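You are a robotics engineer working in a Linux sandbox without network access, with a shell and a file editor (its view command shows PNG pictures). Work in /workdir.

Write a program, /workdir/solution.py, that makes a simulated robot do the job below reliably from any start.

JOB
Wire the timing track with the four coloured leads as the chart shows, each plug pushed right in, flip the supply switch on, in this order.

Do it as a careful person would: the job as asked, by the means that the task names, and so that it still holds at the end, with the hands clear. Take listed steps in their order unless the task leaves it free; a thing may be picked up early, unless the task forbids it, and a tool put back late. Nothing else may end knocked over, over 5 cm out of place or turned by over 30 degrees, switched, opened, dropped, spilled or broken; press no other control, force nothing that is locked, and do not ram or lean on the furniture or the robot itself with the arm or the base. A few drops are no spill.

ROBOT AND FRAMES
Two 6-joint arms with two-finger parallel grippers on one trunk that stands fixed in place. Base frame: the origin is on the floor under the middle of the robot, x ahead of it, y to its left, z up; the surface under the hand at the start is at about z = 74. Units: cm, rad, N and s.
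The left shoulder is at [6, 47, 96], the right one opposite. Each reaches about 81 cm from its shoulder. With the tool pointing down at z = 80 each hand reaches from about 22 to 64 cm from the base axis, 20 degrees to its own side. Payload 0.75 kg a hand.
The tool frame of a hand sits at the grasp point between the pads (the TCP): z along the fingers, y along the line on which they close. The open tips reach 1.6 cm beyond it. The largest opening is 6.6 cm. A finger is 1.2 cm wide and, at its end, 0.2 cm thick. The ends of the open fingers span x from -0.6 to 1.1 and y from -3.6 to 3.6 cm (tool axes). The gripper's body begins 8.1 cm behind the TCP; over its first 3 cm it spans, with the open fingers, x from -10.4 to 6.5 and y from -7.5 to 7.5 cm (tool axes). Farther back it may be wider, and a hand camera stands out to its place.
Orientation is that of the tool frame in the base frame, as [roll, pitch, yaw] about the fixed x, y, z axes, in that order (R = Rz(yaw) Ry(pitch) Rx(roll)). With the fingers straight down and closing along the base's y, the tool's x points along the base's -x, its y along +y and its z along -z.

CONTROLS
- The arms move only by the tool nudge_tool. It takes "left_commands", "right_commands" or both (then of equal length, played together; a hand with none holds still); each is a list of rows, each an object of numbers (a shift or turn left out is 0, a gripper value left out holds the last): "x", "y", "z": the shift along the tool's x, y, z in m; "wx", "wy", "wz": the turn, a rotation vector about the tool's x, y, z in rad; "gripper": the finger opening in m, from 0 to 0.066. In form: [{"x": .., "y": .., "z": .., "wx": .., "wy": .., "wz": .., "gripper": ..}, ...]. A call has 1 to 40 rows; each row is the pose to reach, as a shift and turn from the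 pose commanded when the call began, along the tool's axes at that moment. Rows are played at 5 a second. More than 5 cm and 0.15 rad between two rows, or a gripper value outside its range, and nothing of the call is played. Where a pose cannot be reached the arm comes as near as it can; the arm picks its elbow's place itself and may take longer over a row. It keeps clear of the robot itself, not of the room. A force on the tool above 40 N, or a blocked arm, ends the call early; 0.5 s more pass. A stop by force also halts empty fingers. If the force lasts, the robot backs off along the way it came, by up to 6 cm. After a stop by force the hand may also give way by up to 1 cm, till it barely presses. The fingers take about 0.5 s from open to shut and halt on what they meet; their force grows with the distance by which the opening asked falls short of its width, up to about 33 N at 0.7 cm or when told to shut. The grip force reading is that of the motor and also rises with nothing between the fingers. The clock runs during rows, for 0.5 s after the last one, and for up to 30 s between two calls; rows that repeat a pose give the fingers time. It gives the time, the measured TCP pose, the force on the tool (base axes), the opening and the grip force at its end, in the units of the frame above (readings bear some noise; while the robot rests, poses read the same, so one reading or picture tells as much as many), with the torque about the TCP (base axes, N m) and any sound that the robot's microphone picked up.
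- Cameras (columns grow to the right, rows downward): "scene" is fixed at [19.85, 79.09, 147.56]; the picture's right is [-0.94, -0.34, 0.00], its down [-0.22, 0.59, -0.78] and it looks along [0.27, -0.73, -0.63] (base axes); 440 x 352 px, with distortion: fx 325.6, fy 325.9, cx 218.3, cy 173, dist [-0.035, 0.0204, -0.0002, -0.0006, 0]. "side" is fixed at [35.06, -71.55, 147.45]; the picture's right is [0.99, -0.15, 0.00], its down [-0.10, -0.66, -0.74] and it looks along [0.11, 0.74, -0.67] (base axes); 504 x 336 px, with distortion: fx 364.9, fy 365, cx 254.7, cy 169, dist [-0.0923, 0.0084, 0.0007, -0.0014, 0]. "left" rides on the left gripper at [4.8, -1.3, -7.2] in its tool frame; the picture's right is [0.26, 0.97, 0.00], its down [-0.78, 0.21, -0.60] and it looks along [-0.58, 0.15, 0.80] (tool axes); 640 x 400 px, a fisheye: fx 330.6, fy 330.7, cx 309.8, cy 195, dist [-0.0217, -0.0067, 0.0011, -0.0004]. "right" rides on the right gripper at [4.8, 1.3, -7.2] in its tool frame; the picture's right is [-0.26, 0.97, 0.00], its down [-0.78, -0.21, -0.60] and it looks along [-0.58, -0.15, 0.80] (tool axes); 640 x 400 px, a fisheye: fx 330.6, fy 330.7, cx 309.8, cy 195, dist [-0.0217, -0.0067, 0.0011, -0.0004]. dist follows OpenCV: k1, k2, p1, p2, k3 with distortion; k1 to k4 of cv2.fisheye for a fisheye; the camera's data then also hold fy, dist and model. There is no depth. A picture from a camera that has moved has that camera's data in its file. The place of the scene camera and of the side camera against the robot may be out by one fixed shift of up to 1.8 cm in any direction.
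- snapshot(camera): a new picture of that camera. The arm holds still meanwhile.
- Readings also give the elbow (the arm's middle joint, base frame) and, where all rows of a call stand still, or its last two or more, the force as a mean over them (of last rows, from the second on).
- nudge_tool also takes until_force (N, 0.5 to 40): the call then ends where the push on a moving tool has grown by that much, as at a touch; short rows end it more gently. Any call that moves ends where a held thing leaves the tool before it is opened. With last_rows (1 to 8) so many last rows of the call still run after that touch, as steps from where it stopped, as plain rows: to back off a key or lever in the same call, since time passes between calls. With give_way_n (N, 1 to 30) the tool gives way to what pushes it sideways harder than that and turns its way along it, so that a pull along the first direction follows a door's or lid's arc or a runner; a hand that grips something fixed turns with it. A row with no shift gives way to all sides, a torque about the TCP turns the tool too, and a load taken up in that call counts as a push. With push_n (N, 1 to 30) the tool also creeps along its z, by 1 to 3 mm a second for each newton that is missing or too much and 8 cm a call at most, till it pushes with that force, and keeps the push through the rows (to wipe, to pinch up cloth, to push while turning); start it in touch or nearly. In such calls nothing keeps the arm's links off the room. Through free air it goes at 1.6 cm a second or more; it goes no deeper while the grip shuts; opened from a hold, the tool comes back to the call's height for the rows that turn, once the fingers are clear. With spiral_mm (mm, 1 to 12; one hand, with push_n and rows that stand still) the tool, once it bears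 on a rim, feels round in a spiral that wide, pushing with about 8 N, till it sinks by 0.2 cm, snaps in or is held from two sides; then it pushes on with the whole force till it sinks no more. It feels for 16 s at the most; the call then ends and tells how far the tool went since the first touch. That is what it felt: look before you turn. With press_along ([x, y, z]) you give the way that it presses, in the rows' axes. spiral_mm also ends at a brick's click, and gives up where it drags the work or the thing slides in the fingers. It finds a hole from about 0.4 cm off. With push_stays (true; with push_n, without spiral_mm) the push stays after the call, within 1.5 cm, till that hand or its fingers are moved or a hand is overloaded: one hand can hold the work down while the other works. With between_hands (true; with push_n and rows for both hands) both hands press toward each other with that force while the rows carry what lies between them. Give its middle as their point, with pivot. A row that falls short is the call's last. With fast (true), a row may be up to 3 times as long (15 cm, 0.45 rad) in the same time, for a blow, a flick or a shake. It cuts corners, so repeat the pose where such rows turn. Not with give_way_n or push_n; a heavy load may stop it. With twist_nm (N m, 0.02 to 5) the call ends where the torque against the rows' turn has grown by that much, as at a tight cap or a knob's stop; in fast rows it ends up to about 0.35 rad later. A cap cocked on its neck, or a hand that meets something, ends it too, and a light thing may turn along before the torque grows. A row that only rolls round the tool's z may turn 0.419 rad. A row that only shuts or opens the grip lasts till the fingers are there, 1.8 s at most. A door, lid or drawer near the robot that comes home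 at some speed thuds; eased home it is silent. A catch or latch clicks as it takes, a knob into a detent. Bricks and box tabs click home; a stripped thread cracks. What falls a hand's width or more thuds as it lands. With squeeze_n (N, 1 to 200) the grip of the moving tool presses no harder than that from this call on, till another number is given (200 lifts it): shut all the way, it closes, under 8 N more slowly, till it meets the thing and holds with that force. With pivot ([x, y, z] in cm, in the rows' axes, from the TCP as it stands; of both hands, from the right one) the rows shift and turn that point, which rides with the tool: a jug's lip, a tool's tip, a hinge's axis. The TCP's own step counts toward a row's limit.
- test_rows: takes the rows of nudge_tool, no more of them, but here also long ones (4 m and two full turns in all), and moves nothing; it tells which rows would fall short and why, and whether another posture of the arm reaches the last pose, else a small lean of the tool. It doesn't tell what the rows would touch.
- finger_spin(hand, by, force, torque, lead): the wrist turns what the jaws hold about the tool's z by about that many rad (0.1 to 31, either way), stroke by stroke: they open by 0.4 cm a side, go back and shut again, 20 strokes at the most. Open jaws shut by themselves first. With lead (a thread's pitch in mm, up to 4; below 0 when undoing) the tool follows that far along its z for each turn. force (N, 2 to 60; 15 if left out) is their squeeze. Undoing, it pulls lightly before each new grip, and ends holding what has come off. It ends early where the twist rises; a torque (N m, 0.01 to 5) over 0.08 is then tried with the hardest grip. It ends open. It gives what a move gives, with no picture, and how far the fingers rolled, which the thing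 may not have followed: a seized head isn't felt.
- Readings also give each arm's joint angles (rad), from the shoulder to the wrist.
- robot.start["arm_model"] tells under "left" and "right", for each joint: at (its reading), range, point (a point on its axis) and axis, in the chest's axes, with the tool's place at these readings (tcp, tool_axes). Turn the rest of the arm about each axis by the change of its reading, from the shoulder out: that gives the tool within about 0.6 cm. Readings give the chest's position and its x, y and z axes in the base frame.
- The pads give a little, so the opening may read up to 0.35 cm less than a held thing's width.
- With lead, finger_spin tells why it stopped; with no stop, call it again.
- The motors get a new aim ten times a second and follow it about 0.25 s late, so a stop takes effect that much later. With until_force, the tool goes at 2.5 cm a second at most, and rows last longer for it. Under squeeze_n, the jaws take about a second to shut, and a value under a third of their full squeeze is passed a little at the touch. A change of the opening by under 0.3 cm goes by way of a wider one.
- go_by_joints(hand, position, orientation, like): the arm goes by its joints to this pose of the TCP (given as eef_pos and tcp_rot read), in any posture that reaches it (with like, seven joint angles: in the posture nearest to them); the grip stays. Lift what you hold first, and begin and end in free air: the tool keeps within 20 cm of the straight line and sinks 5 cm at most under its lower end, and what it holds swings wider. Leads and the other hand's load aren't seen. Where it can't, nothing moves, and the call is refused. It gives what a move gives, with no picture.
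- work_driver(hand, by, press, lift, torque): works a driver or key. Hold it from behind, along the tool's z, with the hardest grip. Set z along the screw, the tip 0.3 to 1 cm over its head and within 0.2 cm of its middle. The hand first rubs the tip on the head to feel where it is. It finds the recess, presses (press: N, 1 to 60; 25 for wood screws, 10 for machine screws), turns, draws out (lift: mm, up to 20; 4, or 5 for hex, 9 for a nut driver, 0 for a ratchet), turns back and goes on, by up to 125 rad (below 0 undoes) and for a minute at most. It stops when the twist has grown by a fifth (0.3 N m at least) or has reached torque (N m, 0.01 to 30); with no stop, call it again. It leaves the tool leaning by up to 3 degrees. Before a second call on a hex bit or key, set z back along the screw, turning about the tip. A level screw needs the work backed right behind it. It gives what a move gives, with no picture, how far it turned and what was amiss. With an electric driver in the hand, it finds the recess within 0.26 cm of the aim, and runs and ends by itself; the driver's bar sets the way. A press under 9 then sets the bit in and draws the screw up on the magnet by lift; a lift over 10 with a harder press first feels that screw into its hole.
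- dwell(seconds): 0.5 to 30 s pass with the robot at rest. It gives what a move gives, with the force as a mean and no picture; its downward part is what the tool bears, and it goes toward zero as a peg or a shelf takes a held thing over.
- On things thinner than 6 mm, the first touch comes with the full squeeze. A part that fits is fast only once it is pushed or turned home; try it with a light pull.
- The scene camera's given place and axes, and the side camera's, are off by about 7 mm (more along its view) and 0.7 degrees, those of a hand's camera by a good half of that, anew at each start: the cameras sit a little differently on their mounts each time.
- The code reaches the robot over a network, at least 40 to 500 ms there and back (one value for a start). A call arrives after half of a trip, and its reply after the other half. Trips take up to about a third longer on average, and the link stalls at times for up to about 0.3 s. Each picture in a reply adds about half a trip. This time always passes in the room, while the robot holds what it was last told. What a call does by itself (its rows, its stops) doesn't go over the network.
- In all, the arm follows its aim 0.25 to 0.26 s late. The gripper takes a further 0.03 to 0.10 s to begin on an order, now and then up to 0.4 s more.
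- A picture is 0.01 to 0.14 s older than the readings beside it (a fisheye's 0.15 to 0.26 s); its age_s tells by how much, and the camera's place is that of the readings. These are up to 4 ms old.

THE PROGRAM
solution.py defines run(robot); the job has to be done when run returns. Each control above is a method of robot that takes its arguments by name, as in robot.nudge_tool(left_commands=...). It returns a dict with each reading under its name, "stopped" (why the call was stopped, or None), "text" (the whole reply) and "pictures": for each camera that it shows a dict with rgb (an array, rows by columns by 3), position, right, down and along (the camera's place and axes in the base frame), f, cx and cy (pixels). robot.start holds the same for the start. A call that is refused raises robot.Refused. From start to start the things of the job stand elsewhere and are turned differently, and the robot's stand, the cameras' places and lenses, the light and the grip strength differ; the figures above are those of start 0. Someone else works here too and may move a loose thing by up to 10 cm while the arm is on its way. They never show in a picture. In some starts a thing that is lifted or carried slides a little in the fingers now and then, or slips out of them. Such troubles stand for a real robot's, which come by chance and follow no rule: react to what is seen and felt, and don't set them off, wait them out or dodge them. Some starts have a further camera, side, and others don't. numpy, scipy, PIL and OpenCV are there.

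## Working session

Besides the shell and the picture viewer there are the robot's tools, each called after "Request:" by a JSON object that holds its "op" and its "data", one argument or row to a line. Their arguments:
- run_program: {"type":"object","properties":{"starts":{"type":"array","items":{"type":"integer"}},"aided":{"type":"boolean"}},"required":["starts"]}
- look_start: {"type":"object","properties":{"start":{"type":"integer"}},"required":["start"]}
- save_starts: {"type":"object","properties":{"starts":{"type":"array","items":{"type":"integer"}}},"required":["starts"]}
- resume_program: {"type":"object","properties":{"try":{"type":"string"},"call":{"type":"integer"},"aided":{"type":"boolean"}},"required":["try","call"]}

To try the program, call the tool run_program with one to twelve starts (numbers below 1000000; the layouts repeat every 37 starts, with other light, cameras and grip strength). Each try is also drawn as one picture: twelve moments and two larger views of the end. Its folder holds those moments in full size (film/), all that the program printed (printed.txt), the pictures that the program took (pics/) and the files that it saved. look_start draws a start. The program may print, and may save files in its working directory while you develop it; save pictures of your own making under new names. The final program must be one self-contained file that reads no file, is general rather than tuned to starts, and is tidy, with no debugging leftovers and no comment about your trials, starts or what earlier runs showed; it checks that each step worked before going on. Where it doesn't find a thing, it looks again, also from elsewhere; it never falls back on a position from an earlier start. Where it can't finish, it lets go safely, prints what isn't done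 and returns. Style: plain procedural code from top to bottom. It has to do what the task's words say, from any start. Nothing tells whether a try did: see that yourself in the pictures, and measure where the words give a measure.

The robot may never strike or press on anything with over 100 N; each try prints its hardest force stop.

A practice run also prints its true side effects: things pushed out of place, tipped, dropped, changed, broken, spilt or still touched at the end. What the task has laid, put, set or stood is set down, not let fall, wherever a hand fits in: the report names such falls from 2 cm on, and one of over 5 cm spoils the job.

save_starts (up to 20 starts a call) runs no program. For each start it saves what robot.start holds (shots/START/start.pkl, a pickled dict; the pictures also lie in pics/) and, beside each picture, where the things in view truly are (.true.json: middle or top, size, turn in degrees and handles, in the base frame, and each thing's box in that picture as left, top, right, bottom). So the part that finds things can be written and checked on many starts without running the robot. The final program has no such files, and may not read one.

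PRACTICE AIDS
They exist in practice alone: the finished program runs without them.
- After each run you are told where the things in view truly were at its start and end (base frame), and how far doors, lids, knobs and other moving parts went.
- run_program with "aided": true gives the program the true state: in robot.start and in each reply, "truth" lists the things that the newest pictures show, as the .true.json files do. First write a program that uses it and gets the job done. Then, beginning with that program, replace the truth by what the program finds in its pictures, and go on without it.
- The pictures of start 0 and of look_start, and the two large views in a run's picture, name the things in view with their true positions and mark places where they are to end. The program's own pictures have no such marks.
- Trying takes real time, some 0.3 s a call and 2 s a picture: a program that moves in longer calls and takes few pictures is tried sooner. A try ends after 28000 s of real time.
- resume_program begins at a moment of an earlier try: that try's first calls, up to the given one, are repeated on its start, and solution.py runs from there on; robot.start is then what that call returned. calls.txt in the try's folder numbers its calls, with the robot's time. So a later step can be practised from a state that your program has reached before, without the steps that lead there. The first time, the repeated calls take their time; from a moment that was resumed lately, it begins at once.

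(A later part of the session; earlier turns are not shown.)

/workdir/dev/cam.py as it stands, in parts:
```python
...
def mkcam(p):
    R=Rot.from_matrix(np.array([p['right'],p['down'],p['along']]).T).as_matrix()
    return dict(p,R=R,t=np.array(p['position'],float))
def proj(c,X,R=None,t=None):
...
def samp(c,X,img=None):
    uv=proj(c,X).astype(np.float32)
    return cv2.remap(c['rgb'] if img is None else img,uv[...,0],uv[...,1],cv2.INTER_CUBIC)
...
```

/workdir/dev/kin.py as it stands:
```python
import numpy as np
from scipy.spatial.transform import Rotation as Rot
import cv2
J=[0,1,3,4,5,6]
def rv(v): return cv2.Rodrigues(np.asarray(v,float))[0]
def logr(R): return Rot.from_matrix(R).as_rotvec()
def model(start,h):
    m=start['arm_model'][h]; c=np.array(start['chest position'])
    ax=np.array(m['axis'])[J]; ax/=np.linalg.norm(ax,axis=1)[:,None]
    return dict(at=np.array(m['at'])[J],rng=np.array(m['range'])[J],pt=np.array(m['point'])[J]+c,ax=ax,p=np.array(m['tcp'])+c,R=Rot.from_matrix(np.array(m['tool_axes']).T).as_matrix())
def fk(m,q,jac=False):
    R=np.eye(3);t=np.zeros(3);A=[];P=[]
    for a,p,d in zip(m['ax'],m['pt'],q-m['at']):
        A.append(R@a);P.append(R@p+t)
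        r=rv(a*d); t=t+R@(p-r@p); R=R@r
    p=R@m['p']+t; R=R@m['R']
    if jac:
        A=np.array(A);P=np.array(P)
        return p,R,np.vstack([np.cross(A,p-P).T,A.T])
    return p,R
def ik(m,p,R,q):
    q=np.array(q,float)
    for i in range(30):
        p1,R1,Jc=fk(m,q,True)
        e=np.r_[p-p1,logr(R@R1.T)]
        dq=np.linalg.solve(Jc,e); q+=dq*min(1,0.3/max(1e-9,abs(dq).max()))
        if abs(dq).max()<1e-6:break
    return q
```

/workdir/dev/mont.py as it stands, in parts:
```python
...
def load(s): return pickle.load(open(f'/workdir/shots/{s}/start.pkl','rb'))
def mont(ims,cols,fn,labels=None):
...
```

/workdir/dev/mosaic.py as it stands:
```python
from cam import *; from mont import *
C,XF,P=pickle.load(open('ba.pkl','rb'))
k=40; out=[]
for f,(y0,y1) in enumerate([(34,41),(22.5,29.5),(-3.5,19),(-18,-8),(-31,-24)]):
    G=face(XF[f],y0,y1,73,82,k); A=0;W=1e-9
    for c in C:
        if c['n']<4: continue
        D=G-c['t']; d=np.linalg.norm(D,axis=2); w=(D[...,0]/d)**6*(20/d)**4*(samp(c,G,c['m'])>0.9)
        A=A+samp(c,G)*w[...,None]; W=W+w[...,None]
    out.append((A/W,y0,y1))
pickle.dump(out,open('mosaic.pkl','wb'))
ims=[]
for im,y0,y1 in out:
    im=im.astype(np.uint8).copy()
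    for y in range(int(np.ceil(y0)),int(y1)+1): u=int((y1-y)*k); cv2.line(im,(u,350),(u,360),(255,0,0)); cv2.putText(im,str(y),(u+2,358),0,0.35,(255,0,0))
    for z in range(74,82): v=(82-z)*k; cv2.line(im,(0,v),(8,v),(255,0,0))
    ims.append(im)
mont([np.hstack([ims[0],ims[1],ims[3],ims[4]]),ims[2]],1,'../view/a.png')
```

View /workdir/view/a.png

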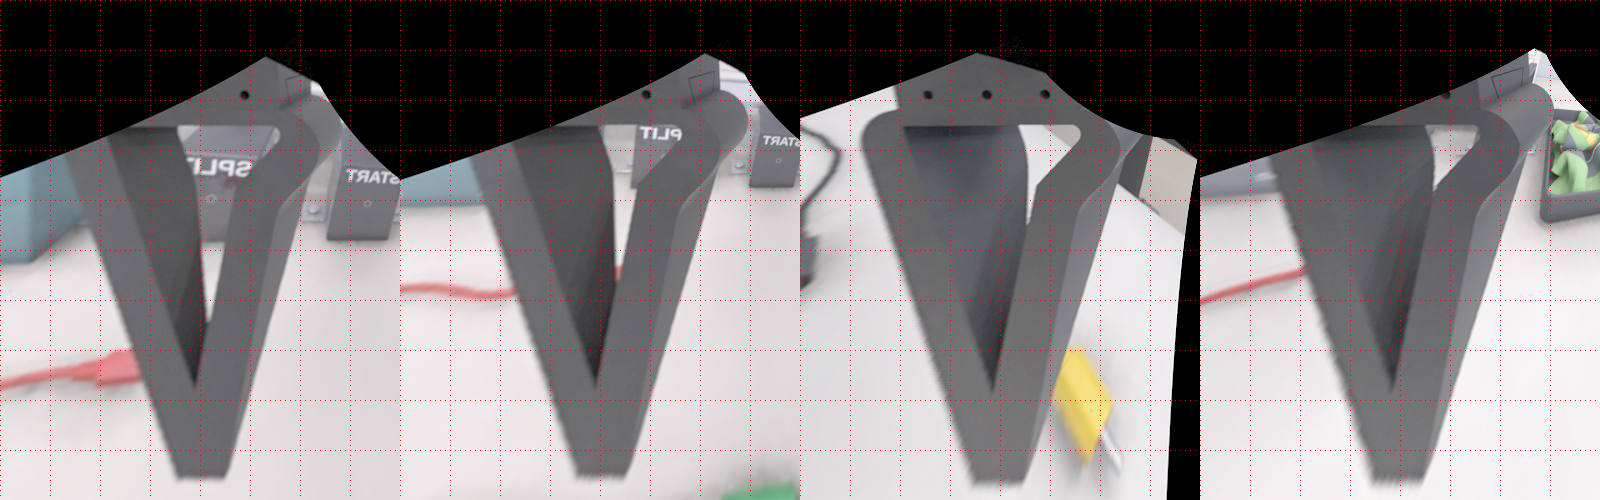

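```bash
cd /workdir/dev; cat > fing2.py <<'E'
from cam import *; from mont import *
from scipy.optimize import least_squares
from scipy.ndimage import map_coordinates
def toolcam(s,h):
    st=load(s); c=mkcam(st['pictures'][h]); g=1 if h=='left' else -1
    R=Rot.from_matrix(np.array([[.256*g,.967,0],[-.776,.206*g,-.597],[-.577,.153*g,.802]]).T).as_matrix()
    return dict(c,R=R,t=np.array([4.82,-1.275*g,-7.22]),w=st[h+'_gripper_width'])
C=[dict(toolcam(s,h),id=2*s+(h=='right')) for s in range(20) for h in('left','right')]
L=[l for l in pickle.load(open('../runs/007_start0/log.pkl','rb')) if l[0]=='snap' and l[4]=='fing']
C+=[dict(toolcam(0,l[1]),id=int(l[1]=='right'),rgb=l[2]['pictures'][l[1]]['rgb'],w=l[3][l[1]+'_gripper_width']) for l in L if l[3][l[1]+'_gripper_width']>3]
P0=np.array([[-1.5,.4,-3.2],[.15,0,1.6],[1.05,0,1.6],[1.05,.1,1.6],[1.8,1.3,-2.]])
def pts(P,w):
    o=[];d=[]
    for s,Q in zip((1,-1),P):
        Q=(Q+[0,w/2,0])*[1,s,1]
        for a,b,t in((0,1,np.linspace(0,.95,14)),(1,2,np.linspace(.2,.8,6)),(3,4,np.linspace(.07,1,14))):
            o.append(Q[a]+t[:,None]*(Q[b]-Q[a])); d.append(np.tile((Q[b]-Q[a])*s,(len(t),1)))
    return np.vstack(o),np.vstack(d)
def geo(c,P,x):
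    X,D=pts(P,c['w']); R,t=rv(x[3:])@c['R'],c['t']+x[:3]; u=proj(c,X,R,t); n=proj(c,X+D*1e-3,R,t)-u; n=n[:,::-1]*[1,-1]/np.linalg.norm(n,axis=1)[:,None]; return u,n
X=np.zeros((40,6)); P=np.array([P0,P0])
for c in C:
    c['g']=c['rgb'].astype(float).mean(2)
for c in C[:40]:
    g=cv2.GaussianBlur(np.minimum(c['g'],130),(0,0),2); best=-9
    for d in np.mgrid[-.8:.81:.16,-.8:.81:.16,-.8:.81:.2].reshape(3,-1).T:
        u,n=geo(c,P,np.r_[d,0,0,0]); sc=(map_coordinates(g,(u+4*n).T[::-1],order=1)-map_coordinates(g,(u-4*n).T[::-1],order=1)).mean()
        if sc>best: best=sc; X[c['id'],:3]=d
for it,reach in enumerate((8,4,3)):
    O=[]
    for c in C:
        u,n=geo(c,P,X[c['id']]); s=np.arange(-reach,reach+.01,.25); pr=map_coordinates(cv2.GaussianBlur(c['g'],(0,0),.7),(u[:,None]+s[None,:,None]*n[:,None]).transpose(2,0,1)[::-1],order=3)
        gr=np.gradient(pr,axis=1)*4; k=gr.argmax(1); O.append((u+n*s[k][:,None],n*(gr.max(1)>12)[:,None]))
    def res(x):
        X=x[:240].reshape(40,6); P=x[240:].reshape(2,5,3)
        return np.concatenate([((geo(c,P,X[c['id']])[0]-o)*n).sum(1)/.3 for c,(o,n) in zip(C,O)]+[(X/[.25,.25,.25,.005,.005,.005]).ravel(),(P-P0).ravel()/.3,(P[0]-P[1]).ravel()/.05])
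    sp=np.zeros((len(res(np.r_[X.ravel(),P.ravel()])),270),int); sp[:,240:]=1
    for i,c in enumerate(C): sp[68*i:68*i+68,6*c['id']:6*c['id']+6]=1
    sp[68*len(C):68*len(C)+240,:240]=np.eye(240)
    s=least_squares(res,np.r_[X.ravel(),P.ravel()],jac_sparsity=sp,loss='soft_l1',f_scale=2,x_scale='jac',max_nfev=25); X=s.x[:240].reshape(40,6); P=s.x[240:].reshape(2,5,3)
    r=s.fun[:68*len(C)].reshape(-1,68)*.3; print(np.median(abs(r[r!=0])),X.mean(0),X.std(0))
print(P,X[:2],abs(X).max(0),np.median(r,0).round(1),abs(r[40:]).mean(1))
E
time python3 fing2.py
```

```text
0.12489712214077586 [ 0.114  0.057  0.003 -0.     0.     0.001] [0.314 0.208 0.41  0.004 0.004 0.005]
0.11565088635253107 [ 0.067  0.052 -0.003 -0.     0.     0.   ] [0.314 0.205 0.41  0.004 0.004 0.004]
0.0825108383662784 [ 0.051  0.053 -0.013 -0.     0.     0.   ] [0.315 0.207 0.407 0.004 0.004 0.004]
[[[-1.795  0.463 -3.189]
  [-0.062 -0.027  1.564]
  [ 1.034 -0.012  1.586]
  [ 0.89   0.241  1.591]
  [ 1.588  1.644 -1.777]]

 [[-1.762  0.472 -3.199]
  [-0.038 -0.002  1.527]
  [ 1.034  0.001  1.52 ]
  [ 0.906  0.228  1.589]
  [ 1.593  1.649 -1.776]]] [[-0.115 -0.377  0.002 -0.    -0.008 -0.   ]
 [-0.17  -0.207 -0.102  0.002  0.002 -0.003]] [0.685 0.394 0.918 0.008 0.01  0.012] [ 0.  0.  0.  0. -0.  0.  0.  0.  0.  0.  0.  0.  0.  0.  0. -0.  0.  0.  0.  0.  0.  0.  0.  0.  0.  0.  0.  0. -0. -0.  0. -0.  0.  0.  0.  0.  0.  0.  0. -0.  0. -0. -0. -0. -0.  0.  0. -0.  0.
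  0.  0.  0.  0.  0.  0.  0.  0.  0. -0.  0.  0.  0.  0.  0.  0.  0.  0.  0.] [0.138 0.203 0.17  0.104 0.092 0.108]
real	0m24.583s
user	0m24.592s
sys	0m0.148s
```

```bash
cd /workdir/dev; cat > errfit.py <<'E'
from cam import *; from mont import *
C,XF,P=pickle.load(open('ba.pkl','rb'))
L=[l for l in pickle.load(open('../runs/007_start0/log.pkl','rb')) if l[0]=='snap' and l[4]=='rig']
MO={'left':[-0.115,-0.377,0.002,0,-0.008,0],'right':[-0.17,-0.207,-0.102,0.002,0.002,-0.003]}
for i,(c,l) in enumerate(zip(C,L)):
    if c['n']<5: continue
    h=l[1]; g=1 if h=='left' else -1; x=np.array(MO[h]); r=l[3]
    Rm=rv(x[3:])@Rot.from_matrix(np.array([[.256*g,.967,0],[-.776,.206*g,-.597],[-.577,.153*g,.802]]).T).as_matrix(); tm=np.array([4.82,-1.275*g,-7.22])+x[:3]
    Rt=c['R']@Rm.T; pt=c['t']-Rt@tm
    q=np.array(r[h+'_joint angles'])[J]; m=model(load(0),h); p,R,Jc=fk(m,q,True)
    print(i,h[0],q.round(2),'tcp',(pt-p).round(2),'wrist',(pt-20*Rt[:,2]-p+20*R[:,2]).round(2),'dq',np.degrees(ik(m,pt,Rt,q)-q).round(1))
E
python3 errfit.py
```

```text
1 l [ 0.49  0.4   2.15 -1.05  0.26  1.48] tcp [-0.04  0.51 -0.17] wrist [ 0.1 -0.  -0.1] dq [-0.1  0.3 -0.2  0.8  1.5 -3. ]
3 l [ 0.78  0.58  1.79 -0.77  0.52  1.42] tcp [ 0.05  0.53 -0.17] wrist [0.49 0.23 0.06] dq [-0.7  0.2 -0.5  3.   1.  -5.8]
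4 l [ 0.88  0.68  1.58 -0.68  0.64  1.38] tcp [ 0.06  0.61 -0.19] wrist [0.63 0.25 0.12] dq [-0.8  0.2 -0.7  3.1  1.4 -6. ]
5 l [ 0.95  0.82  1.3  -0.6   0.79  1.33] tcp [ 0.11  0.63 -0.18] wrist [0.83 0.34 0.21] dq [-1.   0.2 -0.8  3.3  1.5 -6.3]
6 l [ 0.83  0.99  0.9  -0.29  1.04  0.96] tcp [-0.07  0.37 -0.11] wrist [0.83 0.56 0.19] dq [-1.   0.3 -0.9  3.2  1.6 -6.4]
7 l [ 0.76  0.84  1.23 -0.31  0.86  0.94] tcp [-0.22  0.29 -0.09] wrist [0.6  0.43 0.17] dq [-0.8  0.1 -0.6  3.2  1.5 -6.1]
13 l [ 0.66  0.24  1.96 -0.43  0.64  0.97] tcp [-0.27  0.25 -0.34] wrist [ 0.28  0.26 -0.1 ] dq [-0.6  0.2 -0.1  2.5  0.7 -5.3]
14 l [ 0.88  0.5   1.53 -0.43  0.88  1.12] tcp [-0.08  0.45 -0.28] wrist [0.72 0.43 0.06] dq [-1.   0.2 -0.5  3.1  1.1 -6.3]
15 l [ 1.07  0.61  1.51 -0.29  0.92  1.24] tcp [ 0.07  0.3  -0.13] wrist [0.87 0.24 0.07] dq [-1.1  0.3 -0.7  2.9  1.2 -6.1]
16 l [ 0.92  0.37  1.97 -0.33  0.68  1.17] tcp [-0.08  0.24 -0.19] wrist [ 0.57  0.24 -0.04] dq [-0.9  0.3 -0.4  2.9  0.7 -6. ]
17 l [ 0.62  0.13  2.36 -0.32  0.46  0.89] tcp [-0.3  -0.02 -0.26] wrist [ 0.25  0.02 -0.12] dq [-0.3  0.5 -0.4  3.   0.8 -5.3]
18 l [ 0.61  0.37  1.92  0.03  0.42 -0.03] tcp [-0.06  0.04 -0.18] wrist [ 0.46  0.28 -0.06] dq [-0.7  0.4 -0.5  3.9  1.1 -7. ]
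19 l [ 0.92  0.76  1.21 -0.46  1.19  1.7 ] tcp [-0.23  0.44 -0.18] wrist [0.78 0.49 0.18] dq [-1.   0.  -0.5  3.   1.2 -6.1]
21 r [ 0.73  0.53  1.89 -0.84  0.46  1.44] tcp [-0.16  1.18  0.11] wrist [-0.47  0.66 -0.08] dq [ 1.2  0.2 -0.2 -2.2 -1.   2.1]
22 r [ 0.84  0.64  1.66 -0.72  0.6   1.4 ] tcp [-0.19  0.97  0.16] wrist [-0.56  0.51 -0.07] dq [ 1.   0.1 -0.  -2.  -1.1  1.7]
24 r [ 1.    0.97  1.   -0.55  0.95  1.28] tcp [-0.29  0.57  0.12] wrist [-0.95  0.28 -0.28] dq [ 1.  -0.3  1.3 -2.9 -1.6  2.7]
25 r [ 0.89  1.24  0.4  -0.3   1.29  0.95] tcp [-0.28  0.33  0.07] wrist [-1.1   0.38 -0.26] dq [ 1.  -2.6  5.7 -2.8 -3.9  3.2]
27 r [ 0.74  0.78  1.35 -0.33  0.78  0.95] tcp [-0.16  0.71  0.01] wrist [-0.82  0.65 -0.24] dq [ 1.2 -0.   0.6 -2.8 -1.4  2.5]
30 r [ 0.57  0.19  2.06 -0.44  0.56  0.9 ] tcp [ 0.2   0.92 -0.09] wrist [-0.25  0.74 -0.31] dq [ 1.2  0.7 -0.3 -2.6 -1.2  2.4]
31 r [ 0.86  0.44  1.64 -0.46  0.81  1.14] tcp [-0.02  0.73 -0.04] wrist [-0.63  0.47 -0.35] dq [ 1.   0.2  0.3 -2.6 -1.5  2.4]
32 r [ 1.01  0.8   0.99 -0.42  1.14  1.16] tcp [-0.23  0.44 -0.01] wrist [-1.03  0.25 -0.42] dq [ 1.1 -0.6  1.9 -2.9 -2.3  2.9]
33 r [ 1.12  0.77  1.26 -0.3   1.02  1.26] tcp [-0.08  0.36 -0.13] wrist [-0.85  0.12 -0.36] dq [ 0.9 -0.1  1.  -2.6 -1.9  2.1]
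34 r [ 1.    0.45  1.85 -0.34  0.73  1.24] tcp [ 0.08  0.64 -0.03] wrist [-0.47  0.39 -0.2 ] dq [ 0.9  0.4 -0.2 -2.3 -1.1  1.7]
36 r [ 0.62  0.35  1.96 -0.01  0.39  0.02] tcp [-0.17  0.89 -0.16] wrist [-0.46  0.87 -0.28] dq [ 1.5  0.6 -0.2 -3.  -1.1  3.1]
37 r [ 0.92  0.74  1.25 -0.48  1.17  1.72] tcp [-0.05  0.58 -0.03] wrist [-1.    0.47 -0.41] dq [ 1.2 -0.1  1.  -3.  -1.7  2.8]
```

```bash
cd /workdir
cd dev; python3 -c "
from cam import *; from mont import *
C,XF,P=pickle.load(open('ba.pkl','rb'))
ims=[];k=16
def g(im): im=(255*(im/255.)**.6).astype(np.uint8); im[::2*k,::4]=im[::4,::2*k]=(255,0,0); return im
X,Z=np.meshgrid(np.arange(52,80,1/k),np.arange(98,72,-1/k))
for i,y in ((19,37.4),(17,37.4),(18,26),(31,-27.25)): ims.append(g(samp(C[i],np.dstack([X,X*0+y,Z]))))
L=[l for l in pickle.load(open('../runs/007_start0/log.pkl','rb')) if l[0]=='snap' and l[4]=='hand']
for j,ax in ((0,0),(1,1),(3,0),(2,1)):
  r=L[j][3]; c=mkcam(L[j][2]['pictures']['right'])
  p,R=fk(model(load(0),'right'),np.array(r['right_joint angles'])[J]+np.radians([1.1,.2,.2,-2.7,-1.3,2.5]))
  c['R']=R@Rot.from_matrix(np.array([[-.256,.967,0],[-.776,-.206,-.597],[-.577,-.153,.802]]).T).as_matrix(); c['t']=p+R@[4.65,1.07,-7.32]
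  p,R=fk(model(load(0),'left'),np.array(r['left_joint angles'])[J]+np.radians([-.9,.2,-.6,3.1,1.2,-6.1]))
  A,Z=np.meshgrid(np.arange(14,-14,-1/k),np.arange(-22,4,1/k))
  ims.append(g(samp(c,np.dstack([A,A*0,Z] if ax==0 else [A*0,A,Z])@R.T+p)))
mont(ims,4,'../view/a.png')
"
```

```text
(no output)
```

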